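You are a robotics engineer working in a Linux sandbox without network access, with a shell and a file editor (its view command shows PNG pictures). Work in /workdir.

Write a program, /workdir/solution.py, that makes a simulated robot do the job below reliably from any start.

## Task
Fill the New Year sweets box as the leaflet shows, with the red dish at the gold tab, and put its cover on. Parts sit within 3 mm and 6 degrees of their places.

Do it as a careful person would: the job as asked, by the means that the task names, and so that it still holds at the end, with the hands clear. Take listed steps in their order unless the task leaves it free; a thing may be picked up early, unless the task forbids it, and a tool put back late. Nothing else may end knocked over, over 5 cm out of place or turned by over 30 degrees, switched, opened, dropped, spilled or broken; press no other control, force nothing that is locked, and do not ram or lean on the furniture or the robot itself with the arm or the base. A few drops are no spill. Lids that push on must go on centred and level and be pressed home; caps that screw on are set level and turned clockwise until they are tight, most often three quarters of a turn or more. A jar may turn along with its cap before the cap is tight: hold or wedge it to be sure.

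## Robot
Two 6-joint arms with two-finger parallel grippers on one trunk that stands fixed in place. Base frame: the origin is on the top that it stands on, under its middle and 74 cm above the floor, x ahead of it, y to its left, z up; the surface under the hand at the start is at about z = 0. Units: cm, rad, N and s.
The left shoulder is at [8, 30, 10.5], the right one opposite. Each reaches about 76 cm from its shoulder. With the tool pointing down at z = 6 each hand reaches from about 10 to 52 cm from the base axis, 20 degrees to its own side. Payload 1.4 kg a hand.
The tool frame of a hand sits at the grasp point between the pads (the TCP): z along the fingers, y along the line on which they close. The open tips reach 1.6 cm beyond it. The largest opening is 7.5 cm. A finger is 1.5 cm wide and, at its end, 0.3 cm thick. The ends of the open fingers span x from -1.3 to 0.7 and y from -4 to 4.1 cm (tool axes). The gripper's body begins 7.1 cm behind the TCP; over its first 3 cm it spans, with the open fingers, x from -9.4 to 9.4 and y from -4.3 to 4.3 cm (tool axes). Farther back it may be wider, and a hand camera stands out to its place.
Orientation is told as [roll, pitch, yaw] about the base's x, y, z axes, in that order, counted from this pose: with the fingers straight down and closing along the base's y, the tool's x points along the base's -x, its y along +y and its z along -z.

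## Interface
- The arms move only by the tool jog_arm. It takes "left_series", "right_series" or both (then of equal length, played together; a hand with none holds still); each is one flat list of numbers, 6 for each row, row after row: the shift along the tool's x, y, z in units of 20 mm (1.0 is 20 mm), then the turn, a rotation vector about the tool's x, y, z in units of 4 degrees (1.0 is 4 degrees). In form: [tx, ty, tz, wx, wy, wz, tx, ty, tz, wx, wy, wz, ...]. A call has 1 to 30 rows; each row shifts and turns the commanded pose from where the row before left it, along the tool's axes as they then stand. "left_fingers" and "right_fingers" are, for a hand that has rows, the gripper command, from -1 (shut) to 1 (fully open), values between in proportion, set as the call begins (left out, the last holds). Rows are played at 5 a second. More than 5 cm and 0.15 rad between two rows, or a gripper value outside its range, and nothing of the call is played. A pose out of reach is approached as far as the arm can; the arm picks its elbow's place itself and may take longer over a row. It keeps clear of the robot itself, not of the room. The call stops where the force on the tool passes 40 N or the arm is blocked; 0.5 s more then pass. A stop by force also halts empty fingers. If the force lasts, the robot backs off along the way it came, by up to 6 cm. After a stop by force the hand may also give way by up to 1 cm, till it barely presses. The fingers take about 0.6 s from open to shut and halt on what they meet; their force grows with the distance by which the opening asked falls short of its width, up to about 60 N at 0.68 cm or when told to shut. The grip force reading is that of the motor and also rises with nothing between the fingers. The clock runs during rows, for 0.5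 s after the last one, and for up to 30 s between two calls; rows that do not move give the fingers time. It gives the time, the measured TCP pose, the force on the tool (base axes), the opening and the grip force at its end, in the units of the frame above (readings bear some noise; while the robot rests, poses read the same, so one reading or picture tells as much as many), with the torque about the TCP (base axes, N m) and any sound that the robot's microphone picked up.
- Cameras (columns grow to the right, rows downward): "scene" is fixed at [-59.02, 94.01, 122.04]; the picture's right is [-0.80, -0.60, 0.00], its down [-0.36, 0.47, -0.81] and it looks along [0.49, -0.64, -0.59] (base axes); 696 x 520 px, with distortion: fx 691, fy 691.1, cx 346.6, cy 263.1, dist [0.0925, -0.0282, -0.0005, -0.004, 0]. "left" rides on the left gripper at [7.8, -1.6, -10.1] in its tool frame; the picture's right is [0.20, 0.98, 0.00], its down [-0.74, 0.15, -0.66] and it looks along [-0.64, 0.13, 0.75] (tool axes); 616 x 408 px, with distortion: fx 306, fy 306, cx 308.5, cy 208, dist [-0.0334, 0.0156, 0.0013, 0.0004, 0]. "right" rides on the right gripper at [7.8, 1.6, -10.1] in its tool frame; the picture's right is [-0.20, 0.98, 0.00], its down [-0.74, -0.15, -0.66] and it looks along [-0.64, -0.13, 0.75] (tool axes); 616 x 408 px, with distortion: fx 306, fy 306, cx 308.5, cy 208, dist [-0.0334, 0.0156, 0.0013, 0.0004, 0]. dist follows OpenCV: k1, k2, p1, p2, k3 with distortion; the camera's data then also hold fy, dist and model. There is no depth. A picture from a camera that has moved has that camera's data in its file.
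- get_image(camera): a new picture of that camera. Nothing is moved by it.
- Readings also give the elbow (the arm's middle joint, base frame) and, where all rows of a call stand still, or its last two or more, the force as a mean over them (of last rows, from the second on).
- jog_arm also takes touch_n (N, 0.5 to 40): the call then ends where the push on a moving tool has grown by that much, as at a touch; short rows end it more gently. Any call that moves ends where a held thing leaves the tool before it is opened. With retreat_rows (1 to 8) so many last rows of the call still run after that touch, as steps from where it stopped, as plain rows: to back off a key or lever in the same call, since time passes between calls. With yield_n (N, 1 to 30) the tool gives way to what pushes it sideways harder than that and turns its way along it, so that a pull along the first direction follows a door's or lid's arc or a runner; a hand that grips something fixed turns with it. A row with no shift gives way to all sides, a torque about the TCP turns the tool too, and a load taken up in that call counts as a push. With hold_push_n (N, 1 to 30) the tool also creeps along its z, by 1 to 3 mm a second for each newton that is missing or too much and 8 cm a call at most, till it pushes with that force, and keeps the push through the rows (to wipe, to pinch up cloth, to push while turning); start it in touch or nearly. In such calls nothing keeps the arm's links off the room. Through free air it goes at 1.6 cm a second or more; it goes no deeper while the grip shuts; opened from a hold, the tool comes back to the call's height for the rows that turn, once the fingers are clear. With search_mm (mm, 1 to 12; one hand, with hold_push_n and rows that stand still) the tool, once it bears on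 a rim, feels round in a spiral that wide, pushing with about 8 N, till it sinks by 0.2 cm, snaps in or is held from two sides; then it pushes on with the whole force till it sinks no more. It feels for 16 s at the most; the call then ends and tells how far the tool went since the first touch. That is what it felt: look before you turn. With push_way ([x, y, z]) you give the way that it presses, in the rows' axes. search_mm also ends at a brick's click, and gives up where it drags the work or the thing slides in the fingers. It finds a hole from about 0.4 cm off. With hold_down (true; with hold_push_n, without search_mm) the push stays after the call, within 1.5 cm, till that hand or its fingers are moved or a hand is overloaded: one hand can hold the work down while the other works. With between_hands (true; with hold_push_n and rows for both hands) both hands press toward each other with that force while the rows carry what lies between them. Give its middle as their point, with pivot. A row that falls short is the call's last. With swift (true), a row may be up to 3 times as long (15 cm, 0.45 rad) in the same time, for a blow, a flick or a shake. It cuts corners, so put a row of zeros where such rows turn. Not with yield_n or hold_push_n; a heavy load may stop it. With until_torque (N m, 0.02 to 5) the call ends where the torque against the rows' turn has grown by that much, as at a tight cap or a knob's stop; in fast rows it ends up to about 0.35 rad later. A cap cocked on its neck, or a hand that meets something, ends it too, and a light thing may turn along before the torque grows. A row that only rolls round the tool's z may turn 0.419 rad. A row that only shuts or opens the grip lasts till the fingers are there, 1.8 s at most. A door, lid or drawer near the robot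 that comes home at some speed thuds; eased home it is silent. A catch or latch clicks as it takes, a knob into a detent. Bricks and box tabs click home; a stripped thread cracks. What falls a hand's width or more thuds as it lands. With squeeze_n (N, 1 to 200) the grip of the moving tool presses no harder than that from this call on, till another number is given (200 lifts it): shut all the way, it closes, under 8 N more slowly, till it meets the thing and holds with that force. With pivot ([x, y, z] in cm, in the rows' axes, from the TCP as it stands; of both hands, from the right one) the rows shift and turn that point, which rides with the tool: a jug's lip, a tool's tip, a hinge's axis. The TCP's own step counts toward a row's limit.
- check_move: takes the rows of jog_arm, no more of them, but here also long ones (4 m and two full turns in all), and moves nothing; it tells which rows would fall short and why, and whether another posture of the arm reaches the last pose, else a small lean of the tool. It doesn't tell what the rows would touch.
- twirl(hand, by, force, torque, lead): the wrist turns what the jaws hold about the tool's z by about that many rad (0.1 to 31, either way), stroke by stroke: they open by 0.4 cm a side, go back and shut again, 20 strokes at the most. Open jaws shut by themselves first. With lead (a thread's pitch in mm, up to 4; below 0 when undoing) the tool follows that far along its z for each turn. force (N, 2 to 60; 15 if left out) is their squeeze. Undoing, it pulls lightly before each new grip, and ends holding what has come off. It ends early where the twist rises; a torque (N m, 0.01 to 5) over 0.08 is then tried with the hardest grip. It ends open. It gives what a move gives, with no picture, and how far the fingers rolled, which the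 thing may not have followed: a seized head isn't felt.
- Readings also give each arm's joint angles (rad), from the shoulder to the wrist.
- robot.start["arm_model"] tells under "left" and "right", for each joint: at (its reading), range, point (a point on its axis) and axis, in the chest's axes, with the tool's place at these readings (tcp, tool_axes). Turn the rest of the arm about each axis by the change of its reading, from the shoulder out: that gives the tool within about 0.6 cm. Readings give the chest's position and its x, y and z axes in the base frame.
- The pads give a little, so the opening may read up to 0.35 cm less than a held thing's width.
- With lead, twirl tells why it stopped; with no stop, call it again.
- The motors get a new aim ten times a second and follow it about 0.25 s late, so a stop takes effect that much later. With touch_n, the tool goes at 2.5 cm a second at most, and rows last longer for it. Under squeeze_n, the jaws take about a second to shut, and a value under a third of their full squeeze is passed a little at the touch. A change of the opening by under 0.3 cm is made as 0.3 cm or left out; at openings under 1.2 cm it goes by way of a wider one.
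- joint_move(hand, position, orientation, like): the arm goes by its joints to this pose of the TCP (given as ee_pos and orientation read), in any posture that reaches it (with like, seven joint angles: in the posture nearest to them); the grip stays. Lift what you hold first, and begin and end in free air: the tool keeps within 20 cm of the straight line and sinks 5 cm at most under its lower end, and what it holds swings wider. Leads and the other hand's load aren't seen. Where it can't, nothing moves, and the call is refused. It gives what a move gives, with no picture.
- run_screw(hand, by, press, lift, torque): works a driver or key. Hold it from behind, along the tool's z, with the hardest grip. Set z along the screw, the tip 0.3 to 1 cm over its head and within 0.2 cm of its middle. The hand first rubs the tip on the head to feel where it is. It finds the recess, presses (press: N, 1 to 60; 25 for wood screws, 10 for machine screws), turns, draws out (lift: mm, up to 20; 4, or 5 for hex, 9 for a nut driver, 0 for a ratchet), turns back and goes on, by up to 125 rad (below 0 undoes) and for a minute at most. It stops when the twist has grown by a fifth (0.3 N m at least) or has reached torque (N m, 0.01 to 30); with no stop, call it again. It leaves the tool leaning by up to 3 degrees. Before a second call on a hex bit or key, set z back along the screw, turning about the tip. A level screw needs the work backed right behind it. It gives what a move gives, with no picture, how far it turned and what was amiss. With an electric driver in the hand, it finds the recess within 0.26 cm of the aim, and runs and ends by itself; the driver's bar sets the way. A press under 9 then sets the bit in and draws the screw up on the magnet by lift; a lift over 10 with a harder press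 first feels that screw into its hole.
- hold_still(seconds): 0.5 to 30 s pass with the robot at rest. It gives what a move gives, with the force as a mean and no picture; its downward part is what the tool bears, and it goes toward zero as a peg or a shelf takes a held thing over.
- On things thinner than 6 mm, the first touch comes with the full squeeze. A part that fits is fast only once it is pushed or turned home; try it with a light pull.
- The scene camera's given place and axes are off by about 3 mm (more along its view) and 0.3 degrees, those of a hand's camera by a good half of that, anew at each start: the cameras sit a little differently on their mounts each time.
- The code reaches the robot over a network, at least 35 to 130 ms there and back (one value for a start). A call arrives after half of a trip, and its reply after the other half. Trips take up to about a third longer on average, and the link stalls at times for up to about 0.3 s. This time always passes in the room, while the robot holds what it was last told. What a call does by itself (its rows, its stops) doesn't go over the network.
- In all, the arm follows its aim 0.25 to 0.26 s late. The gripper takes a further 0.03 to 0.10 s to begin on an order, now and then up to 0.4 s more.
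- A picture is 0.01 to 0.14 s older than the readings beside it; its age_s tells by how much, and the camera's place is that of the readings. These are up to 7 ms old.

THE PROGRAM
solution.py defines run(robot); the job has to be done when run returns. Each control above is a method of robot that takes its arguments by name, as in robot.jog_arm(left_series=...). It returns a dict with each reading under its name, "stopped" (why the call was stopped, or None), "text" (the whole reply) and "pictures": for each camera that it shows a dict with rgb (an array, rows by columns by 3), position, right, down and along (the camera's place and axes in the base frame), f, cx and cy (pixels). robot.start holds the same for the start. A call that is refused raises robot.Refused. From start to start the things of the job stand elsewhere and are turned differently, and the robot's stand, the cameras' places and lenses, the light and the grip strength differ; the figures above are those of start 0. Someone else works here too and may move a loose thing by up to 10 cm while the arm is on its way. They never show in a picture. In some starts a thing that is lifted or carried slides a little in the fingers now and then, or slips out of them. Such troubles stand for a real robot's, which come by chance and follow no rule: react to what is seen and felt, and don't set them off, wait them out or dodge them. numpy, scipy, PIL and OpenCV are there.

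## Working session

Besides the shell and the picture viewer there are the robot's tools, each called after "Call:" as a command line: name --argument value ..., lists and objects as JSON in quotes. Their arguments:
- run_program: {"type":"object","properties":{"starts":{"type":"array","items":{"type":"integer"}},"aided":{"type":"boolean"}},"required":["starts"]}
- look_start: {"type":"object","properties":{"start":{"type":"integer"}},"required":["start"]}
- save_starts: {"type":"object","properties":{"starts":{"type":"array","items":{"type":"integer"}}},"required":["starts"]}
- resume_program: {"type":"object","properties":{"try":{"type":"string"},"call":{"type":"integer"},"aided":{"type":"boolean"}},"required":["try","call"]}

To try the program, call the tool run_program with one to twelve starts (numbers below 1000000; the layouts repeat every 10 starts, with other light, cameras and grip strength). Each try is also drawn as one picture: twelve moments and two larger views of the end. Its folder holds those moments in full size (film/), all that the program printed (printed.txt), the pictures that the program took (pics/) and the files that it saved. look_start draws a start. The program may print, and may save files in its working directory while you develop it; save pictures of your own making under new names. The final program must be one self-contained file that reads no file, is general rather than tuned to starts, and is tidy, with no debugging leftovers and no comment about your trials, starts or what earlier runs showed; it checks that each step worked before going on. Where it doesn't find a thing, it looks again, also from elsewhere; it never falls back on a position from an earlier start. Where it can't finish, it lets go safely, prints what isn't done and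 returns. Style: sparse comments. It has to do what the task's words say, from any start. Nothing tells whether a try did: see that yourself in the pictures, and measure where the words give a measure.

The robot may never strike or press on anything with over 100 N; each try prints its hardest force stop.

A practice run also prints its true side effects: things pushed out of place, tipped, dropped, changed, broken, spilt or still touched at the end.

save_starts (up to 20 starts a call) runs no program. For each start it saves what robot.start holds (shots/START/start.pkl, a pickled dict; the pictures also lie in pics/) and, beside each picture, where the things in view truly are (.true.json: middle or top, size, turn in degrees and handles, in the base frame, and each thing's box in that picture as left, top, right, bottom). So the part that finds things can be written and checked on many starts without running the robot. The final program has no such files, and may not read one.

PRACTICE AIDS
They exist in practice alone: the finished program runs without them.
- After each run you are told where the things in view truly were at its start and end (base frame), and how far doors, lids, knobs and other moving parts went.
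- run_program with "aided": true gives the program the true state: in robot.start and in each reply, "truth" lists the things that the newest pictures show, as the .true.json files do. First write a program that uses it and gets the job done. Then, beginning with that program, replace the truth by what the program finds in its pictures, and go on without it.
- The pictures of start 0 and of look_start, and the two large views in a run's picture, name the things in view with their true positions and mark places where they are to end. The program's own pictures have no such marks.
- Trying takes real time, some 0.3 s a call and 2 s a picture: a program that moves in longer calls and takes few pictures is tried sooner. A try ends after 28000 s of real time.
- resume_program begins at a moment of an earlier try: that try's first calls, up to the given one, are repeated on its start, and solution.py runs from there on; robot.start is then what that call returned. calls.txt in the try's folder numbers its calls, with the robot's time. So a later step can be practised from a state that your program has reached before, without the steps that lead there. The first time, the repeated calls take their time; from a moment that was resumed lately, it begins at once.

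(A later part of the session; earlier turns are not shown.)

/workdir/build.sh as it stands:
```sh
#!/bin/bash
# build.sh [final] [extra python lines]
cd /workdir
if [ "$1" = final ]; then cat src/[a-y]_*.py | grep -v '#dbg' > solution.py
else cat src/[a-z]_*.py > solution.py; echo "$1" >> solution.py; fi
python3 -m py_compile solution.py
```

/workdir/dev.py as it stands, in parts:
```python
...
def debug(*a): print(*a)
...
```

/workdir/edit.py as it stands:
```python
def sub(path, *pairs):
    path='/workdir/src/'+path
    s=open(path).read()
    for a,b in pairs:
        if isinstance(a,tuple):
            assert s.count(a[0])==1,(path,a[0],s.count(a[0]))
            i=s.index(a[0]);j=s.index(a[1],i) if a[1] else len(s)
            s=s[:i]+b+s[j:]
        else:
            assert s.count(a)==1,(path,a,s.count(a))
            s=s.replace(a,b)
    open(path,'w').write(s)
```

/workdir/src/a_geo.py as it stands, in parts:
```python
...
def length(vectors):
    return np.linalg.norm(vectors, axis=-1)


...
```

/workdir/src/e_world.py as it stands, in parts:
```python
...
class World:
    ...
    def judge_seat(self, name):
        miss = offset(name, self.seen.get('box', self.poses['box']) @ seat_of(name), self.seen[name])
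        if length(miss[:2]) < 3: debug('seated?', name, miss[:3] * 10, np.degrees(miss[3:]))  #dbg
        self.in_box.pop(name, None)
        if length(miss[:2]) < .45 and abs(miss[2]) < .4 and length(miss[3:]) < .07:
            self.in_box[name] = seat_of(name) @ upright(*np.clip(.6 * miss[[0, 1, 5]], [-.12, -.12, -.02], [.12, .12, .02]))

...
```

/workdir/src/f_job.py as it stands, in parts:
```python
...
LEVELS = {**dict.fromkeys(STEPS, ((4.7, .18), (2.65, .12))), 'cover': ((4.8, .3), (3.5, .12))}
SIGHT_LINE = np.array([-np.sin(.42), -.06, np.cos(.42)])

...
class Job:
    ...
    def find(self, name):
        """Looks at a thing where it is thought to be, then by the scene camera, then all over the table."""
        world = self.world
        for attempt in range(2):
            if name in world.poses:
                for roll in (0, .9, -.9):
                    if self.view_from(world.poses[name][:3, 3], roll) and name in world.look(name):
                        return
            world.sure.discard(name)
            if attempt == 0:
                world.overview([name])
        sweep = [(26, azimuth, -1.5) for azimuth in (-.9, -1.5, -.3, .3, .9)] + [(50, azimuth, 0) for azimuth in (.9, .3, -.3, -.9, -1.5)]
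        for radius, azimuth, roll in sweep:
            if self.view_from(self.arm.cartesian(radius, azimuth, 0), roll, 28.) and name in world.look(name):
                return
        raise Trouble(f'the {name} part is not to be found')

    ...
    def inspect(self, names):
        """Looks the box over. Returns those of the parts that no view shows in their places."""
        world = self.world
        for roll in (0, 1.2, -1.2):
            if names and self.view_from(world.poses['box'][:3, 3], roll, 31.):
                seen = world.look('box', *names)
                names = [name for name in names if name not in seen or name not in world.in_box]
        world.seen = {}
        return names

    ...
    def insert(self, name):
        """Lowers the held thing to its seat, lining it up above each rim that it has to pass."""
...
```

View /tmp/a.png

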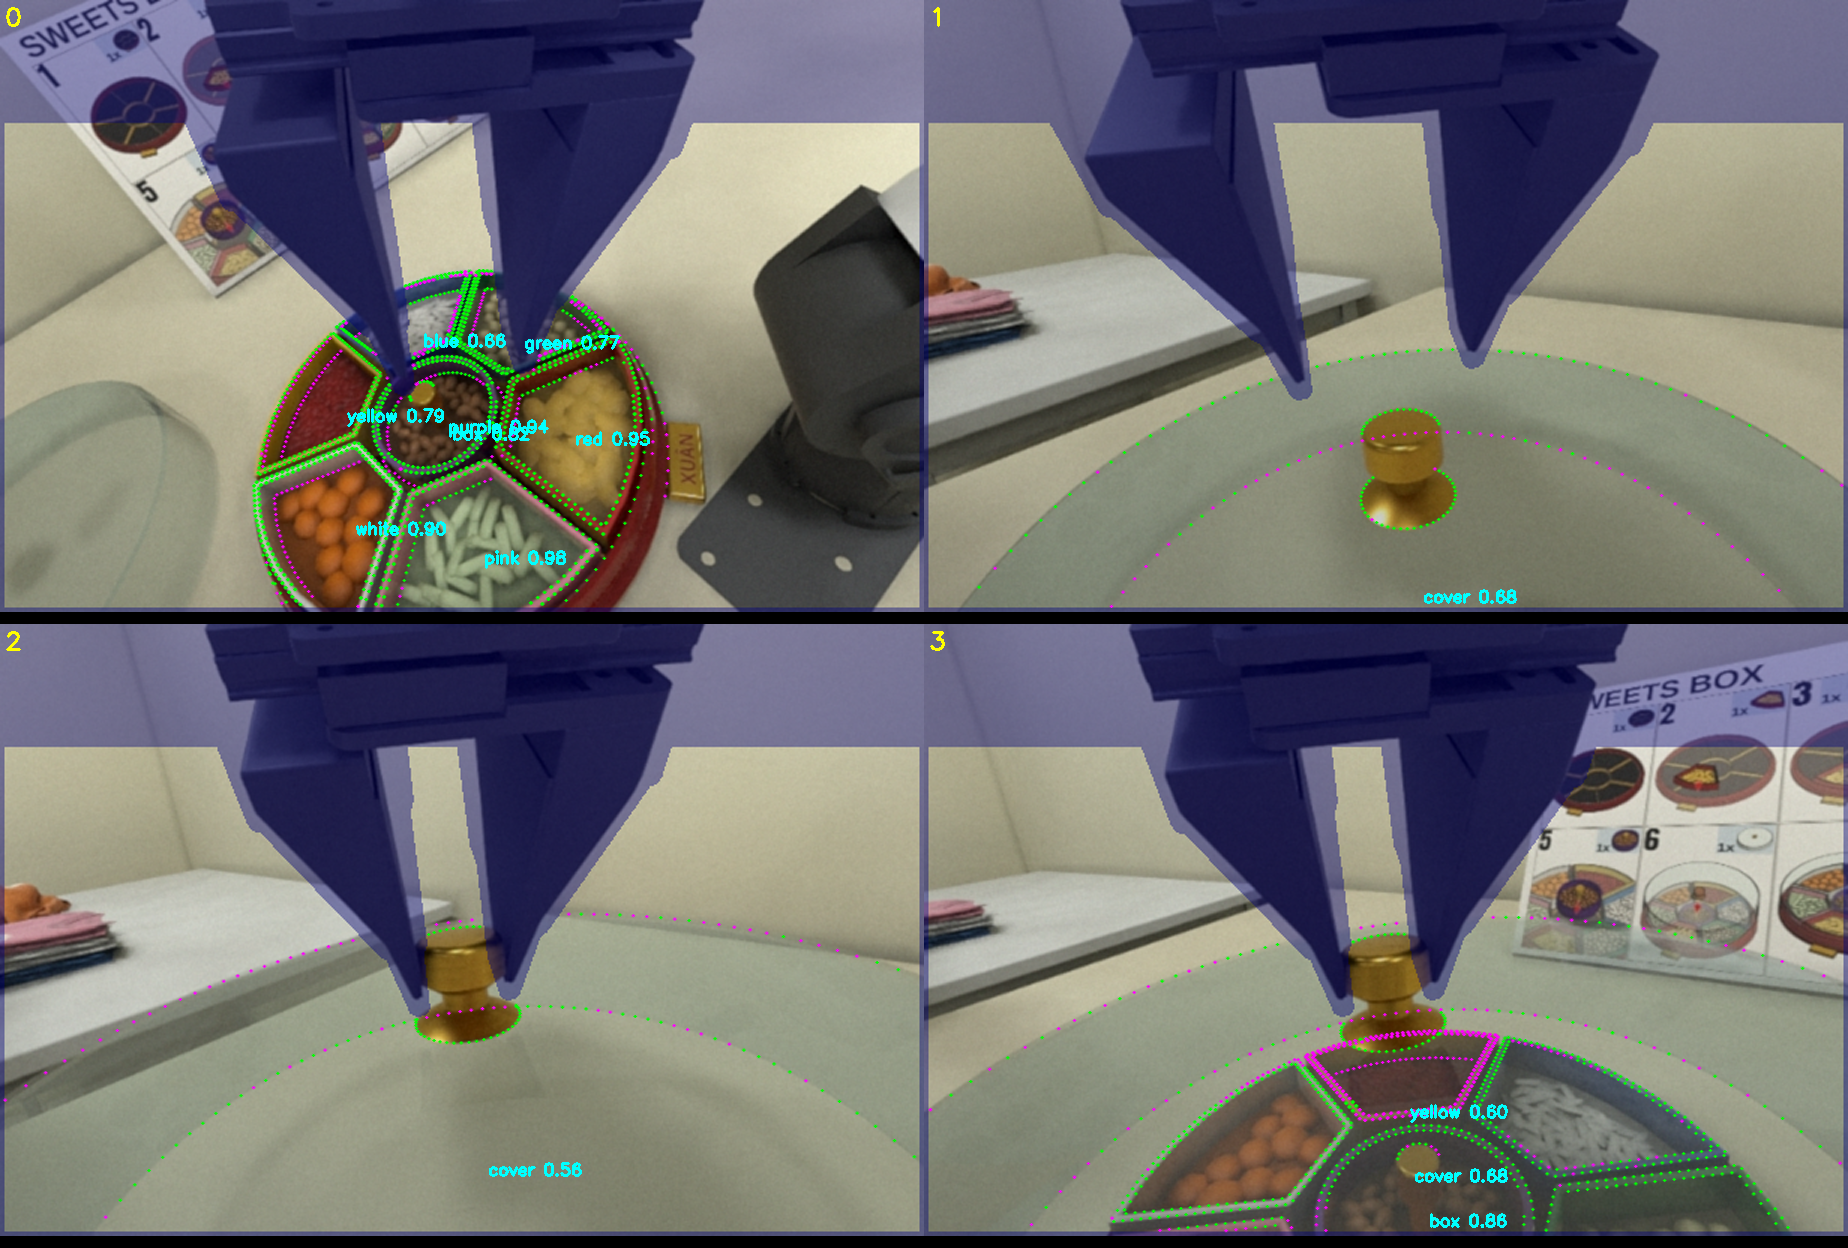

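```bash
cd /workdir; python3 - <<'E'
from edit import sub
sub('f_job.py',
 ("for roll in (0, 1.2, -1.2):", "for roll in ROLLS:"),
 ("for roll in (0, .9, -.9):", "for roll in ROLLS:"),
 ("SIGHT_LINE = ", "ROLLS = (0, 1., -1., 1.8, -1.8)\nSIGHT_LINE = "))
sub('e_world.py',
 ("length(miss[:2]) < .45 and abs(miss[2]) < .4 and", "length(miss[:2]) < .6 and -.8 < miss[2] < .45 and"))
E
./build.sh; cat > check.py <<'E'
"""check.py: reads 'truly, at the end' lines on stdin or from file and prints seat errors"""
import re,sys,numpy as np
N={'ginger dish':0,'lotus seed dish':1,'coconut dish':2,'melon seed dish':3,'kumquat dish':4,'winter melon dish':5}
for line in sys.stdin:
    T={m[0].strip():(np.array(eval(m[1])),float(m[2])) for m in re.findall(r'([a-z ]+) middle (\[[^]]*\]), turned (-?[\d.]+)',line)}
    if 'lacquer sweets box' not in T: continue
    c,y=T['lacquer sweets box'];a=np.radians(y-90);c=c[:2]-.9*np.array([np.cos(a),np.sin(a)]);out=[]
    for n,k in N.items():
        b=a+k*np.pi/3;p,t=T[n];out.append(f"{np.linalg.norm(p[:2]-c-8.25*np.array([np.cos(b),np.sin(b)]))*10:.1f}/{(t+90-np.degrees(b)+180)%360-180:.0f}/{p[2]}")
    for n in('peanut dish','sweets box cover'): out.append(f"{np.linalg.norm(T[n][0][:2]-c)*10:.1f}/{T[n][0][2]}")
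    print(*out)
E
```

```text
(no output)
```

Call:
run_program --starts '[20,22,24,26,27]'

```text
start 20: the program ran to its end; ended at 476 s after 346 calls; force stops 0; side effects: none; picture: runs/016_start20/film.png
truly, at the start (base frame, cm): lacquer sweets box middle [29.0, -21.0, 1.5], turned -87.0 degrees; ginger dish middle [29.8, -64.0, 1.6], turned -102.0 degrees; lotus seed dish middle [47.0, -45.7, 1.6], turned 178.0 degrees; coconut dish middle [17.7, -42.3, 1.6], turned -175.0 degrees; melon seed dish middle [46.6, -62.1, 1.6], turned 4.0 degrees; kumquat dish middle [4.6, -59.8, 1.6], turned -125.0 degrees; winter melon dish middle [33.2, -43.4, 1.6], turned -106.0 degrees; peanut dish middle [50.0, -9.0, 2.5], turned -89.0 degrees; sweets box cover middle [28.5, 11.9, 4.2], turned -177.0 degrees
truly, at the end (base frame, cm): lacquer sweets box middle [29.0, -21.0, 1.5], turned -87.0 degrees; ginger dish middle [21.7, -21.4, 2.6], turned 92.0 degrees; lotus seed dish middle [26.1, -28.2, 2.6], turned 153.0 degrees; coconut dish middle [34.3, -27.9, 2.6], turned -148.0 degrees; melon seed dish middle [38.2, -20.6, 2.6], turned -87.0 degrees; kumquat dish middle [33.6, -13.7, 2.6], turned -27.0 degrees; winter melon dish middle [25.5, -14.1, 2.6], turned 33.0 degrees; peanut dish middle [29.8, -21.0, 3.5], turned -93.0 degrees; sweets box cover middle [30.1, -21.0, 5.2], turned 142.0 degrees; leaflet middle [65.2, -28.0, 13.3], turned -90.0 degrees

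start 22: the program ran to its end; ended at 486 s after 351 calls; force stops 0; side effects: none; picture: runs/016_start22/film.png
truly, at the start (base frame, cm): lacquer sweets box middle [26.2, -24.2, 1.5], turned -90.0 degrees; ginger dish middle [28.9, -62.8, 1.6], turned 76.0 degrees; lotus seed dish middle [51.2, -55.6, 1.6], turned -16.0 degrees; coconut dish middle [7.1, -50.7, 1.6], turned -115.0 degrees; melon seed dish middle [55.6, -70.9, 1.6], turned -70.0 degrees; kumquat dish middle [7.1, -65.7, 1.6], turned -98.0 degrees; winter melon dish middle [35.3, -45.7, 1.6], turned -80.0 degrees; peanut dish middle [48.9, -14.8, 2.5], turned -88.0 degrees; sweets box cover middle [35.3, 10.8, 4.2], turned 175.0 degrees
truly, at the end (base frame, cm): lacquer sweets box middle [26.2, -24.2, 1.5], turned -90.0 degrees; ginger dish middle [18.8, -24.3, 2.6], turned 91.0 degrees; lotus seed dish middle [23.0, -31.4, 2.6], turned 151.0 degrees; coconut dish middle [31.5, -31.3, 2.6], turned -149.0 degrees; melon seed dish middle [35.4, -24.0, 2.6], turned -89.0 degrees; kumquat dish middle [31.1, -16.9, 2.6], turned -29.0 degrees; winter melon dish middle [22.9, -17.1, 2.6], turned 30.0 degrees; peanut dish middle [27.0, -24.2, 3.5], turned -89.0 degrees; sweets box cover middle [27.3, -24.1, 5.2], turned 134.0 degrees; leaflet middle [65.9, -25.0, 13.3], turned -90.0 degrees; folded pink t-shirt middle [25.3, 90.7, 5.2], turned -90.0 degrees; folded white t-shirt middle [26.0, 90.7, 3.1], turned -89.0 degrees; folded blue t-shirt middle [24.7, 91.3, 1.0], turned -91.0 degrees

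start 24: the program ran to its end; ended at 403 s after 293 calls; force stops 0; side effects: none; picture: runs/016_start24/film.png
truly, at the start (base frame, cm): lacquer sweets box middle [29.7, -23.9, 1.5], turned -178.0 degrees; ginger dish middle [30.3, -64.0, 1.6], turned -89.0 degrees; lotus seed dish middle [46.0, -49.6, 1.6], turned -109.0 degrees; coconut dish middle [17.8, -52.4, 1.6], turned 11.0 degrees; melon seed dish middle [50.6, -64.3, 1.6], turned -156.0 degrees; kumquat dish middle [14.7, -64.8, 1.6], turned -152.0 degrees; winter melon dish middle [34.5, -50.7, 1.6], turned -88.0 degrees; peanut dish middle [50.3, -14.0, 2.5], turned -86.0 degrees; sweets box cover middle [39.3, 10.4, 4.2], turned -71.0 degrees
truly, at the end (base frame, cm): lacquer sweets box middle [29.7, -23.9, 1.5], turned -178.0 degrees; ginger dish middle [29.5, -16.6, 2.6], turned 2.0 degrees; lotus seed dish middle [22.5, -20.9, 2.6], turned 62.0 degrees; coconut dish middle [22.6, -29.2, 2.6], turned 122.0 degrees; melon seed dish middle [30.0, -33.1, 2.6], turned -177.0 degrees; kumquat dish middle [37.1, -28.7, 2.6], turned -118.0 degrees; winter melon dish middle [36.7, -20.4, 2.6], turned -58.0 degrees; peanut dish middle [29.7, -24.9, 3.5], turned -93.0 degrees; sweets box cover middle [29.9, -24.9, 5.2], turned -123.0 degrees; leaflet middle [66.2, -28.8, 13.3], turned -90.0 degrees

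start 26: the program ran to its end; ended at 492 s after 375 calls; force stops 0; side effects: none; picture: runs/016_start26/film.png
truly, at the start (base frame, cm): lacquer sweets box middle [27.9, -20.6, 1.5], turned -84.0 degrees; ginger dish middle [26.9, -67.1, 1.6], turned 134.0 degrees; lotus seed dish middle [44.9, -49.2, 1.6], turned 70.0 degrees; coconut dish middle [10.6, -47.2, 1.6], turned 38.0 degrees; melon seed dish middle [57.7, -63.8, 1.6], turned -33.0 degrees; kumquat dish middle [6.2, -61.8, 1.6], turned -177.0 degrees; winter melon dish middle [31.8, -52.0, 1.6], turned -89.0 degrees; peanut dish middle [49.5, -12.2, 2.5], turned -82.0 degrees; sweets box cover middle [38.4, 16.2, 4.2], turned 102.0 degrees
truly, at the end (base frame, cm): lacquer sweets box middle [27.9, -20.6, 1.5], turned -84.0 degrees; ginger dish middle [20.6, -21.3, 2.6], turned 97.0 degrees; lotus seed dish middle [25.4, -28.1, 2.6], turned 157.0 degrees; coconut dish middle [33.7, -27.1, 2.6], turned -143.0 degrees; melon seed dish middle [36.8, -19.6, 2.6], turned -82.0 degrees; kumquat dish middle [32.1, -13.0, 2.6], turned -24.0 degrees; winter melon dish middle [23.8, -13.8, 2.6], turned 36.0 degrees; peanut dish middle [28.7, -20.6, 3.5], turned -79.0 degrees; sweets box cover middle [28.9, -20.5, 5.2], turned 105.0 degrees; leaflet middle [65.9, -23.3, 13.3], turned -91.0 degrees; folded pink t-shirt middle [25.3, 90.7, 5.2], turned -90.0 degrees; folded white t-shirt middle [26.0, 90.7, 3.1], turned -89.0 degrees; folded blue t-shirt middle [24.7, 91.3, 1.0], turned -91.0 degrees

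start 27: the program ran to its end; ended at 464 s after 358 calls; force stops 0; side effects: none; picture: runs/016_start27/film.png
truly, at the start (base frame, cm): lacquer sweets box middle [30.3, -24.3, 1.5], turned -91.0 degrees; ginger dish middle [22.9, -74.8, 1.6], turned -14.0 degrees; lotus seed dish middle [45.2, -47.2, 1.6], turned -91.0 degrees; coconut dish middle [20.3, -46.0, 1.6], turned -99.0 degrees; melon seed dish middle [41.5, -64.5, 1.6], turned -88.0 degrees; kumquat dish middle [11.4, -60.4, 1.6], turned -19.0 degrees; winter melon dish middle [31.0, -50.1, 1.6], turned -91.0 degrees; peanut dish middle [50.3, -12.8, 2.5], turned -93.0 degrees; sweets box cover middle [38.3, 9.4, 4.2], turned -82.0 degrees
truly, at the end (base frame, cm): lacquer sweets box middle [30.3, -24.3, 1.5], turned -91.0 degrees; ginger dish middle [22.9, -24.2, 2.6], turned 89.0 degrees; lotus seed dish middle [26.9, -31.4, 2.6], turned 149.0 degrees; coconut dish middle [35.3, -31.6, 2.6], turned -151.0 degrees; melon seed dish middle [39.4, -24.4, 2.6], turned -91.0 degrees; kumquat dish middle [35.4, -17.3, 2.6], turned -31.0 degrees; winter melon dish middle [27.1, -17.1, 2.6], turned 29.0 degrees; peanut dish middle [31.1, -24.4, 3.5], turned -102.0 degrees; sweets box cover middle [31.4, -24.4, 5.2], turned -117.0 degrees; leaflet middle [66.0, -23.6, 13.3], turned -90.0 degrees
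```

```bash
cd /workdir; python3 check.py <<'E'
lacquer sweets box middle [29.0, -21.0, 1.5], turned -87.0 degrees; ginger dish middle [21.7, -21.4, 2.6], turned 92.0 degrees; lotus seed dish middle [26.1, -28.2, 2.6], turned 153.0 degrees; coconut dish middle [34.3, -27.9, 2.6], turned -148.0 degrees; melon seed dish middle [38.2, -20.6, 2.6], turned -87.0 degrees; kumquat dish middle [33.6, -13.7, 2.6], turned -27.0 degrees; winter melon dish middle [25.5, -14.1, 2.6], turned 33.0 degrees; peanut dish middle [29.8, -21.0, 3.5], turned -93.0 degrees; sweets box cover middle [30.1, -21.0, 5.2], turned 142.0 degrees
lacquer sweets box middle [26.2, -24.2, 1.5], turned -90.0 degrees; ginger dish middle [18.8, -24.3, 2.6], turned 91.0 degrees; lotus seed dish middle [23.0, -31.4, 2.6], turned 151.0 degrees; coconut dish middle [31.5, -31.3, 2.6], turned -149.0 degrees; melon seed dish middle [35.4, -24.0, 2.6], turned -89.0 degrees; kumquat dish middle [31.1, -16.9, 2.6], turned -29.0 degrees; winter melon dish middle [22.9, -17.1, 2.6], turned 30.0 degrees; peanut dish middle [27.0, -24.2, 3.5], turned -89.0 degrees; sweets box cover middle [27.3, -24.1, 5.2], turned 134.0 degrees
lacquer sweets box middle [29.7, -23.9, 1.5], turned -178.0 degrees; ginger dish middle [29.5, -16.6, 2.6], turned 2.0 degrees; lotus seed dish middle [22.5, -20.9, 2.6], turned 62.0 degrees; coconut dish middle [22.6, -29.2, 2.6], turned 122.0 degrees; melon seed dish middle [30.0, -33.1, 2.6], turned -177.0 degrees; kumquat dish middle [37.1, -28.7, 2.6], turned -118.0 degrees; winter melon dish middle [36.7, -20.4, 2.6], turned -58.0 degrees; peanut dish middle [29.7, -24.9, 3.5], turned -93.0 degrees; sweets box cover middle [29.9, -24.9, 5.2], turned -123.0 degrees
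lacquer sweets box middle [27.9, -20.6, 1.5], turned -84.0 degrees; ginger dish middle [20.6, -21.3, 2.6], turned 97.0 degrees; lotus seed dish middle [25.4, -28.1, 2.6], turned 157.0 degrees; coconut dish middle [33.7, -27.1, 2.6], turned -143.0 degrees; melon seed dish middle [36.8, -19.6, 2.6], turned -82.0 degrees; kumquat dish middle [32.1, -13.0, 2.6], turned -24.0 degrees; winter melon dish middle [23.8, -13.8, 2.6], turned 36.0 degrees; peanut dish middle [28.7, -20.6, 3.5], turned -79.0 degrees; sweets box cover middle [28.9, -20.5, 5.2], turned 105.0 degrees
lacquer sweets box middle [30.3, -24.3, 1.5], turned -91.0 degrees; ginger dish middle [22.9, -24.2, 2.6], turned 89.0 degrees; lotus seed dish middle [26.9, -31.4, 2.6], turned 149.0 degrees; coconut dish middle [35.3, -31.6, 2.6], turned -151.0 degrees; melon seed dish middle [39.4, -24.4, 2.6], turned -91.0 degrees; kumquat dish middle [35.4, -17.3, 2.6], turned -31.0 degrees; winter melon dish middle [27.1, -17.1, 2.6], turned 29.0 degrees; peanut dish middle [31.1, -24.4, 3.5], turned -102.0 degrees; sweets box cover middle [31.4, -24.4, 5.2], turned -117.0 degrees
E
cat > brief2.sh <<'E'
#!/bin/bash
for d in runs/$1*; do echo "== $d $(cat $d/printed.txt | tail -3)"; grep "TROUBLE\|SLIP\|staged\|allowed\|STOP\|ROUTE\|new stay\|^bottom\|insert.* [34] \[\|DROP" $d/debug.txt -h | awk '!/^bottom/ || /^bottom/ {if ($0 ~ /^bottom/) {s=$0; gsub(/[\[\]]/," ",s); split(s,a," "); if (a[4]<3) next}; print}' | cut -c1-200; done
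E
chmod +x brief2.sh; ./brief2.sh 016; grep -h "seated? cover\|^bottom" runs/016*/debug.txt | grep -B1 cover
```

```text
0.4/-1/2.6 1.2/0/2.6 1.0/-1/2.6 1.0/0/2.6 1.1/0/2.6 1.2/0/2.6 1.1/3.5 2.1/5.2
1.1/1/2.6 0.6/1/2.6 2.8/1/2.6 2.1/1/2.6 2.0/1/2.6 0.9/0/2.6 1.0/3.5 2.2/5.2
0.7/0/2.6 0.6/0/2.6 1.4/0/2.6 0.6/1/2.6 0.9/0/2.6 0.4/0/2.6 1.1/3.5 2.0/5.2
0.7/1/2.6 0.7/1/2.6 1.0/1/2.6 2.0/2/2.6 0.6/0/2.6 1.5/-0/2.6 1.3/3.5 1.1/5.2
0.6/0/2.6 0.5/0/2.6 1.2/0/2.6 0.8/0/2.6 0.7/0/2.6 1.0/0/2.6 1.3/3.5 2.2/5.2
== runs/016_start20 
  staged 5.19
STOP stopped in row 9 (right hand): the held thing left the tool; the commanded pose is now the measured one [] [28.56 11.08 16.08] 0.0
SLIPPED cover it has slipped out of the fingers
== runs/016_start22 
  staged 5.29
  staged 7.21
STOP stopped in row 7 (right hand): the held thing left the tool; the commanded pose is now the measured one [] [ 49.1  -15.     9.17] 0.0
SLIPPED purple it has slipped out of the fingers
== runs/016_start24 
TROUBLE cover the fingers did not get down to it
== runs/016_start26 
  new stay green 7.21
  staged 6.07
TROUBLE cover the fingers did not get down to it
TROUBLE cover the fingers did not get down to it
TROUBLE cover the fingers did not get down to it
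== runs/016_start27 
STOP stopped in row 5 (right hand): the held thing left the tool; the commanded pose is now the measured one [] [ 21.71 -77.34   8.61] 0.0
SLIPPED red it has slipped out of the fingers
TROUBLE red the fingers did not get down to it
STOP stopped in row 7 (right hand): the held thing left the tool; the commanded pose is now the measured one [] [ 41.15 -45.31   8.11] 0.0
SLIPPED green it has slipped out of the fingers
bottom [-0.06 -1.11  5.43] [-1.07  0.95  0.53]
STOP stopped in row 7 (right hand): the held thing left the tool; the commanded pose is now the measured one [] [ 31.29 -41.64   8.24] 0.0
SLIPPED pink it has slipped out of the fingers
  new stay yellow 7.27
bottom [-0.15  0.51  0.79] [ 0.04  0.46 -0.  ]
seated? cover [-0.72  0.07 -0.05] [0.1  0.11 0.  ]
--
bottom [-0.32 -0.08  0.92] [0.44 0.44 0.  ]
seated? cover [-0.33 -0.4  -0.22] [-0.15 -0.04 -0.  ]
--
bottom [ 0.5  -0.54  0.47] [ 0.1   0.19 -0.  ]
seated? cover [-0.37 -0.09 -0.36] [-0.02 -0.07  0.  ]
--
bottom [-0.54 -0.51  0.5 ] [-0.27 -0.13  0.  ]
seated? cover [ 0.61  0.38 -0.03] [ 0.03 -0.07  0.  ]
--
bottom [ 0.32  0.26 -0.08] [0.18 0.   0.  ]
seated? cover [-0.45  0.09 -0.41] [ 0.05 -0.   -0.  ]
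```

View /workdir/runs/016_start26/film.png

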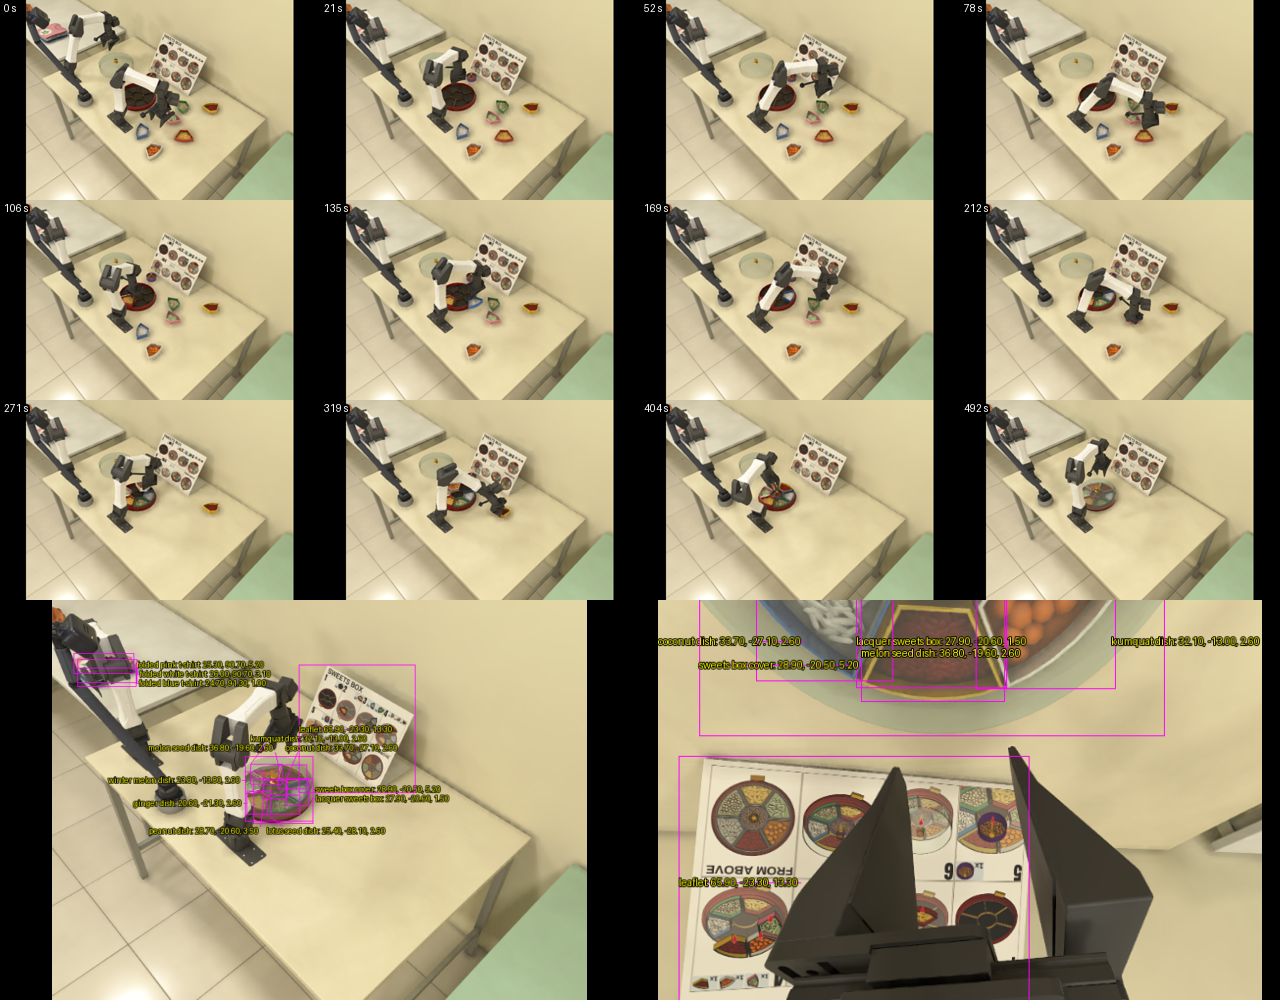

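```bash
cd /workdir; for s in 24 26; do sed -n '/STATE cover/,/^gripped/p' runs/016_start$s/debug.txt | cut -c1-180; done; sed -n '/STATE blue/,/STATE green/p' runs/016_start22/debug.txt | grep -v follow | cut -c1-180
```

```text
STATE cover clock 342.1 pictures 61
plan cover 5 direct 1.9
LOOK 62 t 349.5 tcp [38.48 10.43 12.56] cover:0.66/108
pick cover [ 0.03  0.17  0.12 -0.02  0.   -0.  ] grasp [0.53 0.3  8.12] 36.0 lean 1.13
  arrive [-0.15  2.85 -2.16] [ 1.85  6.37 -0.54 -1.15  2.97  4.32]
  arrive [0.14 0.39 0.75] [ 0.33  4.23  2.13 -5.28 -2.26  4.98]
  lower 1.24 [-0.11 -0.56  4.  ] [-0.4, 0.8, 0.4] 5.0
  lower 0.0 [ 0.05 -0.3   5.74] [-0.2, -0.3, 0.5] 5.0
TROUBLE cover the fingers did not get down to it
LOOK 63 t 359.9 tcp [35.44  6.18 13.39] cover:0.69/134
plan cover 6 direct 2.22
LOOK 64 t 362.6 tcp [38.6  10.55 11.75] cover:0.72/118
pick cover [ 0.25 -0.02  0.17  0.02  0.01  0.  ] grasp [ 0.   -0.61  8.12] 36.0 lean 1.01
  arrive [ 0.25 -2.33 -7.2 ] [-2.59 10.23  2.61  1.02 -2.66  6.21]
  arrive [ 0.19 -0.41 -3.78] [-1.93 14.04  5.72 -1.33  1.57  7.67]
  lower 1.01 [0.69 0.95 1.54] [1.3, 1.9, 0.4] 5.0
  lower 0.0 [0.48 0.95 2.34] [1.1, 1.2, 0.6] 5.0
gripped 2.52 59.9 [-0.1, 1.2, -0.4] [0.67 0.36 0.15]
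STATE cover clock 403.5 pictures 72
plan cover 4 direct 2.29
LOOK 73 t 411.3 tcp [37.98 15.67 12.21] cover:0.72/113
pick cover [-0.19  0.44  0.28 -0.02 -0.01 -0.  ] grasp [-0.12  0.68  8.08] 43.0 lean 1.21
  arrive [ 0.76  2.05 -7.88] [ 7.11  9.37  1.23 -1.36 13.1   8.46]
  arrive [-0.6   1.55  0.06] [ 7.81  9.77  2.15 -5.8   9.15  8.68]
  lower 1.2 [1.03 0.   4.34] [0.8, 1.4, 0.6] 4.99
  lower 0.0 [ 0.96 -0.25  7.17] [0.2, -0.4, -0.3] 4.99
TROUBLE cover the fingers did not get down to it
LOOK 74 t 421.5 tcp [33.91  9.75 12.14] cover:0.70/125
plan cover 4 direct 2.59
LOOK 75 t 424.3 tcp [37.4  15.48 12.41] cover:0.78/122
pick cover [-0.19 -0.    0.34  0.02 -0.01 -0.  ] grasp [-0.68 -0.12  8.08] 43.0 lean 1.17
  arrive [ 0.06 -1.05 -2.01] [ 5.66  9.05  1.8  -3.47  5.9   5.66]
  lower 1.1 [ 0.49 -0.41  3.26] [0.1, 1.3, 0.4] 4.99
  lower 0.0 [ 0.61 -0.15  5.45] [0.5, 0.8, 0.1] 4.99
TROUBLE cover the fingers did not get down to it
LOOK 76 t 432.9 tcp [33.76  9.69 10.95] cover:0.67/114
plan cover 4 direct 2.66
LOOK 77 t 436.1 tcp [37.52 15.48 12.13] cover:0.71/111
pick cover [ 0.05  0.3   0.25 -0.02  0.02 -0.  ] grasp [0.59 0.34 8.08] 43.0 lean 1.29
  arrive [-0.21 -1.12 -6.3 ] [ 5.57 10.61  9.77 -7.73  9.38  4.99]
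  arrive [0.02 1.73 5.33] [ 6.15  7.4   3.62 -6.89  6.82  6.97]
  lower 1.95 [ 0.71 -1.18  1.82] [-0.1, 0.6, 0.4] 4.99
  lower 0.98 [-0.07 -1.9   2.41] [0.2, 0.9, 1.1] 4.99
  lower 0.0 [ 1.01 -0.47  7.95] [0.0, -0.3, 0.1] 4.99
TROUBLE cover the fingers did not get down to it
LOOK 78 t 447.4 tcp [33.93  9.74 11.06] cover:0.71/123
plan cover 4 direct 2.98
LOOK 79 t 450.4 tcp [37.29 15.83 12.42] cover:0.78/121
pick cover [-0.15  0.21  0.26  0.02 -0.01  0.  ] grasp [-0.69  0.    8.08] 43.0 lean 1.05
  arrive [ -1.15   0.26 -11.06] [ 6.01 20.27  1.39 -0.41  7.36  7.79]
  arrive [ 0.02  1.76 -0.06] [ 7.57 25.43 -6.64  1.89  8.79  8.06]
  lower 1.2 [ 0.25 -1.23  1.1 ] [1.0, 1.8, 0.7] 4.99
  lower 0.0 [-0.29 -2.02  1.06] [-0.3, 1.2, 1.1] 4.99
gripped 2.51 60.4 [0.6, 1.7, -0.1] [ 0.4  -2.83  0.74]
STATE blue clock 104.8 pictures 18
plan blue 104 direct 2.73
LOOK 21 t 111.7 tcp [  5.32 -53.77   7.6 ] blue:0.93/101
pick blue [ 0.06 -0.13  0.12 -0.    0.    0.  ] grasp [-0.49 -4.    3.25] 0.0 lean 0.06
  arrive [ 1.38 -0.05  3.08] [ 6.19 -7.36 -2.31 -0.89  6.53  6.25]
  arrive [ 0.76 -2.44  1.03] [ 6.99 -8.92 -5.25 -4.39  4.39  5.95]
  lower 1.25 [ 0.2   0.77 -0.65] [1.0, -0.2, 0.9] 2.05
  lower 0.0 [ 0.11  0.18 -0.05] [0.3, 0.4, 1.0] 2.05
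gripped 0.26 56.0 [0.3, -0.2, 1.8] [-0.48  0.48 -0.65]
LOOK 22 t 121.8 tcp [  5.35 -54.34   8.07] blue:0.85/96
in hand [-0.04  0.1   2.16] [0.27 0.39 0.01] 0.26
LOOK 23 t 127.4 tcp [ 28.29 -33.08   8.24] blue:0.94/103 box:0.69/85 pink:0.70/71
  arrive [-4.36 -1.45 -3.47] [ 6.25 -2.55 -0.02  0.54 15.59  3.81]
  arrive [-0.47 -0.9  -2.09] [ 7.42  0.97  2.41 -2.43 21.59  5.13]
  arrive [-0.64  0.1   0.85] [ 4.69  0.74  0.84  1.53 18.21  1.99]
LOOK 24 t 132.1 tcp [ 28.27 -32.97   7.91] blue:0.92/101 box:0.70/85 pink:0.73/76
insert 4.7 0 [-1.56 -2.57 37.69] [ 0.73  0.18 -0.45] 0.26
  arrive [ 0.34 -0.09  0.93] [ 4.25 -3.78  1.65  0.28 17.42  3.57]
LOOK 25 t 134.0 tcp [ 28.61 -32.99   7.96] blue:0.94/103 box:0.71/84 pink:0.78/74
insert 4.7 1 [ 0.92 -0.55 38.26] [ 0.35 -0.37 -0.35] 0.26
  lower 1.07 [-0.6  -0.42  0.15] [-1.0, 0.5, -1.6] 0.26
  lower 0.0 [ 0.4  -0.83  0.07] [-0.6, -0.7, -0.5] 0.26
  sought box ['0.60/70', '0.61/71', '0.36/44', '0.49/43', '0.34/57', '0.49/43']
LOOK 26 t 137.2 tcp [ 28.64 -32.98   5.78] blue:0.95/104 box:0.61/71 pink:0.87/66
insert 2.65 0 [ 0.98  0.07 16.87] [-0.08  0.41 -0.  ] 0.26
  lower 1.24 [ 0.44 -1.14 -0.83] [0.1, 0.1, -1.0] 0.26
  lower 0.62 [ 0.24 -1.14  0.93] [-1.3, -1.0, 0.1] 0.26
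  lower 0.0 [-0.75 -1.13  2.5 ] [-0.8, -1.5, 3.2] 0.26
LOOK 27 t 141.6 tcp [ 28.53 -33.     4.17] blue:0.95/104 box:0.61/73 pink:0.78/53
bottom [0.81 1.23 0.75] [-0.6  -0.14  0.12]
  as seated blue 0.98/119 0.97/118
seated? blue [0.27 1.76 0.16] [-0.   -0.08  0.08]
LOOK 28 t 145.8 tcp [ 28.6  -32.77   8.43] box:0.74/104 blue:0.98/119 pink:0.82/60
STATE green clock 145.8 pictures 26
```

```bash
cd /workdir; sed -n '/STATE red/,/STATE white/p' runs/016_start27/debug.txt | grep -v "follow\|  arrive" | cut -c1-180
```

```text
STATE red clock 57.0 pictures 10
plan red 66 direct 3.83
LOOK 11 t 70.8 tcp [ 21.9  -77.5    7.99] red:0.86/86
pick red [ 0.28  0.21  0.13 -0.    0.   -0.01] grasp [-3.6   0.12  3.32] 14.0 lean 0.03
  lower 1.01 [-0.   -0.38  0.7 ] [0.5, -1.7, 0.6] 1.98
  lower 0.0 [ 0.57 -0.23  2.9 ] [1.4, -2.4, 0.5] 1.98
gripped 0.27 50.3 [-0.1, -1.5, 0.0] [ 1.47 -2.09  5.38]
STOP stopped in row 5 (right hand): the held thing left the tool; the commanded pose is now the measured one [] [ 21.71 -77.34   8.61] 0.0
SLIPPED red it has slipped out of the fingers
  sought red ['0.04/4', '0.91/122', '0.32/40', '0.28/36', '0.22/29']
LOOK 12 t 86.7 tcp [ 20.17 -68.01  12.94] red:0.91/122
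plan red 68 direct 3.78
LOOK 13 t 94.0 tcp [ 21.66 -77.11   7.91] red:0.85/84
pick red [ 0.02  0.22  0.09  0.    0.   -0.03] grasp [-3.6   0.12  3.32] 14.0 lean 0.03
  lower 1.8 [-0.7  -0.9   5.21] [0.3, -1.0, 0.2] 1.99
  lower 0.9 [-1.14  0.07  4.9 ] [-0.1, 2.4, 0.1] 1.99
  lower 0.0 [-1.19 -0.95  6.99] [-1.2, -0.1, 0.5] 1.99
TROUBLE red the fingers did not get down to it
LOOK 14 t 108.3 tcp [ 20.09 -67.83  13.06] red:0.89/118
plan red 66 direct 4.45
LOOK 15 t 111.9 tcp [ 21.   -77.1    8.28] red:0.90/104 yellow:0.72/104
pick red [ 0.02  0.13  0.05  0.    0.   -0.  ] grasp [-3.6   0.51  3.49] 28.0 lean 0.24
  lower 1.22 [-0.74  0.92 -2.77] [0.6, -0.8, 0.7] 1.99
  lower 0.0 [-0.41 -0.12 -0.34] [-0.3, -2.1, 1.0] 1.99
gripped 0.27 51.2 [0.3, -2.0, 0.6] [-0.7   0.05 -0.05]
LOOK 16 t 121.4 tcp [ 20.93 -76.81   9.  ] red:0.83/98 yellow:0.72/93
in hand [-1.35 -0.53  2.08] [ 0.28  0.48 -0.35] 0.27
LOOK 17 t 130.8 tcp [ 26.78 -23.73   8.69] red:0.89/106 box:0.88/144 purple:0.67/93
LOOK 18 t 133.8 tcp [ 26.65 -23.39   8.44] red:0.89/107 box:0.86/139 purple:0.67/90
insert 4.7 0 [-0.31 -0.24 38.53] [0.2  0.94 0.43] 0.27
  lower 1.13 [-0.13 -0.26  0.74] [0.2, 0.1, -0.6] 0.27
  lower 0.0 [ 0.15 -0.27 -0.3 ] [0.0, -1.2, 0.2] 0.27
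LOOK 19 t 136.8 tcp [ 26.63 -23.5    6.2 ] red:0.90/96 box:0.75/116 purple:0.67/84
insert 2.65 0 [-0.42  1.47 16.46] [ 0.43 -0.14  0.5 ] 0.27
LOOK 20 t 139.8 tcp [ 26.45 -23.47   6.2 ] red:0.90/97 box:0.75/118 purple:0.66/82
insert 2.65 1 [ 1.19  0.73 16.46] [ 0.08 -0.06  0.1 ] 0.27
LOOK 21 t 141.5 tcp [ 26.5  -23.43   6.28] red:0.90/108 box:0.71/112 purple:0.63/79
insert 2.65 2 [ 0.77 -0.52 16.52] [-0.23 -0.24 -0.21] 0.27
  lower 1.17 [-0.79  0.34  0.76] [-0.2, 0.9, -1.4] 0.27
  lower 0.59 [-0.62  0.82  0.51] [-1.1, 0.2, -1.0] 0.27
  lower 0.0 [-0.71  0.23  3.18] [0.1, 0.6, 2.1] 0.27
LOOK 22 t 145.3 tcp [ 26.49 -23.47   4.82] red:0.86/92 box:0.72/104 purple:0.66/77
bottom [-0.08  1.29  2.87] [ 0.15 -0.38  0.17]
  as seated red 0.91/104 0.91/104
seated? red [ 1.37 -0.57  0.83] [-0.26 -0.09 -0.33]
LOOK 23 t 149.3 tcp [ 26.28 -23.47   9.26] box:0.78/132 red:0.91/104 purple:0.65/91
STATE blue clock 149.3 pictures 23
plan blue 115 direct 2.71
LOOK 24 t 155.8 tcp [ 19.24 -47.93   7.71] green:0.74/102 blue:0.93/97 white:0.83/108 pink:0.88/83
pick blue [-0.36 -0.43  0.09 -0.    0.    0.  ] grasp [-0.49 -4.    3.25] 0.0 lean 0.04
  lower 1.2 [ 0.85 -0.26  0.48] [-0.1, 0.3, 0.0] 1.96
  lower 0.0 [0.62 0.24 0.88] [0.3, -1.0, 1.6] 1.96
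gripped 0.27 51.1 [-0.2, 0.0, 4.0] [0.32 0.64 1.19]
LOOK 25 t 163.9 tcp [ 18.97 -48.6    8.41] blue:0.88/102 green:0.71/101 white:0.84/138 pink:0.86/89
in hand [-0.92  1.1   0.94] [ 0.25  0.83 -0.01] 0.27
LOOK 26 t 168.0 tcp [ 31.7  -31.96   8.57] blue:0.87/101 box:0.75/80 green:0.78/127
LOOK 27 t 171.0 tcp [ 31.6  -31.78   7.87] blue:0.86/100 box:0.66/72 green:0.80/130
insert 4.7 0 [-0.57  0.9  36.22] [-0.2  -0.3   0.46] 0.27
  lower 0.96 [-0.68 -0.13  1.45] [-0.7, 0.3, -0.6] 0.27
  lower 0.0 [-1.35 -0.49  1.  ] [0.7, -0.5, -0.9] 0.27
LOOK 28 t 174.1 tcp [ 31.44 -31.95   6.01] blue:0.89/102 box:0.62/67 green:0.89/143
insert 2.65 0 [ 0.57 -1.83 17.58] [-0.23 -0.03 -0.14] 0.27
  sought box ['0.58/63', '0.66/72', '0.28/33', '0.45/38', '0.35/50', '0.49/38']
LOOK 29 t 175.7 tcp [ 31.54 -31.81   5.97] blue:0.82/95 box:0.66/72 green:0.86/139
insert 2.65 1 [-0.15 -0.84 17.36] [ 0.26 -0.32 -0.02] 0.27
  lower 1.2 [ 0.06 -0.19  0.6 ] [0.6, 0.4, -0.5] 0.27
  lower 0.6 [-0.15 -0.45  0.22] [0.3, 0.9, 0.1] 0.27
  lower 0.0 [ 0.07 -0.14  1.43] [-0.3, -0.5, 0.2] 0.27
LOOK 30 t 179.7 tcp [ 31.69 -31.8    4.31] blue:0.85/92 box:0.62/65 green:0.85/86
bottom [0.74 1.46 0.56] [-0.42  0.06  0.05]
  as seated blue 0.97/111 0.96/110
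seated? blue [ 1.17  1.02 -0.13] [-0.03 -0.02 -0.05]
LOOK 31 t 183.8 tcp [ 31.57 -31.65   8.77] box:0.67/89 green:0.77/125 blue:0.97/111
STATE green clock 183.8 pictures 31
plan green 94 direct 2.94
LOOK 32 t 192.2 tcp [ 41.47 -45.14   7.85] box:0.76/122 green:0.80/106 pink:0.78/52
pick green [-0.12 -0.14 -0.18 -0.    0.   -0.01] grasp [-3.6   0.56  3.25] 0.0 lean 0.27
  lower 1.74 [-0.75  0.32 -0.89] [-0.5, -0.1, 0.4] 1.96
  lower 0.87 [-0.73  0.28 -0.78] [0.4, -0.8, 0.5] 1.96
  lower 0.0 [ 0.41  0.24 -0.08] [-0.7, 0.6, -0.2] 1.96
gripped 0.29 52.0 [-1.8, -1.0, 2.8] [ 0.53 -0.27  0.67]
STOP stopped in row 7 (right hand): the held thing left the tool; the commanded pose is now the measured one [] [ 41.15 -45.31   8.11] 0.0
SLIPPED green it has slipped out of the fingers
  sought green ['0.03/4', '0.81/108', '0.28/43', '0.41/50', '0.11/17']
LOOK 33 t 209.0 tcp [ 40.05 -43.98  14.53] green:0.81/108 yellow:0.66/94 pink:0.87/53
plan green 94 direct 3.93
LOOK 34 t 216.2 tcp [ 47.11 -46.91   8.12] box:0.80/144 green:0.69/79 pink:0.86/42
pick green [ 0.01  0.22 -0.16 -0.   -0.   -0.  ] grasp [ 3.51 -1.06  3.25] 0.0 lean 0.04
  lower 1.22 [ 0.12 -1.48  0.4 ] [-0.3, 0.3, 0.7] 1.99
  lower 0.0 [-0.51 -1.63  0.82] [-0.2, -0.1, 1.1] 1.99
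gripped 0.32 51.0 [0.1, 1.3, 1.9] [-0.52 -1.23  0.12]
LOOK 35 t 224.3 tcp [ 47.26 -46.6    8.12] green:0.65/66 box:0.85/197 pink:0.65/31
in hand [-0.28 -0.67  0.66] [-1.05  0.55 -2.11] 0.32
LOOK 36 t 230.9 tcp [ 24.59 -32.67   8.89] green:0.76/74 box:0.81/143 pink:0.68/35
LOOK 37 t 233.9 tcp [ 24.05 -32.3    7.92] green:0.76/74 box:0.79/130 white:0.94/39
insert 4.7 0 [ 1.29  0.04 36.69] [ 0.2  -0.69 -0.58] 0.3
  lower 1.0 [-0.24 -0.3  -0.29] [0.4, 0.3, -1.0] 0.3
  lower 0.0 [-0.85 -0.27  0.48] [0.1, 0.5, -1.0] 0.3
LOOK 38 t 236.7 tcp [ 24.03 -32.29   5.97] green:0.75/73 box:0.82/144
insert 2.65 0 [ 0.33 -0.76 17.38] [-0.06 -0.21  0.07] 0.3
  lower 1.23 [-0.86 -0.   -0.33] [0.9, 0.6, -1.3] 0.3
  lower 0.62 [-0.82  0.01  1.14] [1.3, 0.0, 1.5] 0.3
  lower 0.0 [-0.73  0.32  6.9 ] [0.7, -0.6, 6.8] 0.3
LOOK 39 t 240.5 tcp [ 24.02 -32.3    4.84] green:0.83/66 box:0.73/138
bottom [-0.06 -1.11  5.43] [-1.07  0.95  0.53]
  as seated green 0.84/96 0.83/89
seated? green [ 0.11 -0.95  0.28] [-0.01  0.04  0.31]
LOOK 40 t 244.6 tcp [ 24.07 -31.75   9.52] box:0.84/190 green:0.84/96 white:0.85/31
STATE pink clock 244.6 pictures 40
plan pink 109 direct 1.73
LOOK 41 t 248.4 tcp [ 27.23 -48.29   7.87] yellow:0.79/128 white:0.66/75 pink:0.90/120
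pick pink [-0.07 -0.06  0.04 -0.   -0.   -0.  ] grasp [-3.6   0.1   3.25] 0.0 lean 0.18
  lower 1.17 [0.03 0.44 1.89] [-0.1, 0.1, -0.1] 1.99
  lower 0.0 [-0.06 -0.12  1.19] [-0.1, 0.3, 0.2] 1.99
gripped 0.27 50.7 [-0.1, 0.8, 2.0] [0.04 0.07 1.09]
LOOK 42 t 258.0 tcp [ 27.24 -48.49   8.29] pink:0.87/105 yellow:0.82/134 white:0.72/111
in hand [-0.38  0.45  0.36] [-0.46  0.03 -0.1 ] 0.27
STOP stopped in row 7 (right hand): the held thing left the tool; the commanded pose is now the measured one [] [ 31.29 -41.64   8.24] 0.0
SLIPPED pink it has slipped out of the fingers
  sought pink ['0.02/2', '0.90/143', '0.28/42', '0.31/44', '0.36/40']
LOOK 43 t 265.3 tcp [ 31.74 -39.26  14.6 ] box:0.84/144 yellow:0.60/79 pink:0.90/143
plan pink 111 direct 1.72
LOOK 44 t 271.0 tcp [ 27.65 -44.67   7.73] yellow:0.83/34 white:0.76/121 pink:0.86/114
pick pink [-0.13 -0.15  0.05 -0.    0.   -0.01] grasp [-3.6   0.1   3.25] 0.0 lean 0.13
  lower 1.23 [ 0.31  0.44 -0.3 ] [0.9, 1.3, 0.2] 1.99
  lower 0.0 [ 0.5  -0.32 -0.48] [0.1, 0.2, 0.3] 1.99
gripped 0.27 50.4 [0.1, -0.8, 3.8] [ 0.49 -0.2  -0.58]
LOOK 45 t 279.2 tcp [ 27.26 -44.72   8.26] pink:0.86/103 yellow:0.91/63 white:0.76/123
in hand [-0.22  0.37 -0.39] [-0.43  0.52 -0.31] 0.27
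LOOK 46 t 285.0 tcp [ 29.3  -18.79   8.54] pink:0.91/109 box:0.80/200
LOOK 47 t 289.3 tcp [ 29.01 -18.72   7.79] pink:0.91/110 box:0.79/194
insert 4.7 0 [ 0.15  0.31 36.89] [0.25 0.09 0.51] 0.27
  lower 1.0 [ 0.21 -0.33  1.94] [0.0, 0.5, -0.3] 0.27
  lower 0.0 [-0.11 -0.58  0.83] [-0.1, 0.5, -1.4] 0.27
LOOK 48 t 292.3 tcp [ 28.99 -18.82   5.9 ] pink:0.90/109 box:0.74/166
insert 2.65 0 [-0.91  0.38 16.95] [-0.28  0.2   0.12] 0.27
  lower 1.19 [-0.19 -0.16  1.29] [0.3, -0.8, -1.1] 0.27
  lower 0.6 [0.55 0.12 1.19] [-0.4, -0.7, -1.9] 0.27
  lower 0.0 [0.09 0.1  1.15] [-0.4, 0.0, 2.6] 0.27
LOOK 49 t 296.1 tcp [ 28.98 -18.69   4.2 ] pink:0.91/98 box:0.66/138
bottom [0.29 0.01 0.41] [ 0.01  0.04 -0.08]
  as seated pink 0.90/107 0.91/109
seated? pink [0.51 0.27 0.34] [-0.09 -0.05  0.09]
LOOK 50 t 300.1 tcp [ 28.77 -18.73   8.64] box:0.80/214 pink:0.90/107
STATE white clock 300.1 pictures 50
```

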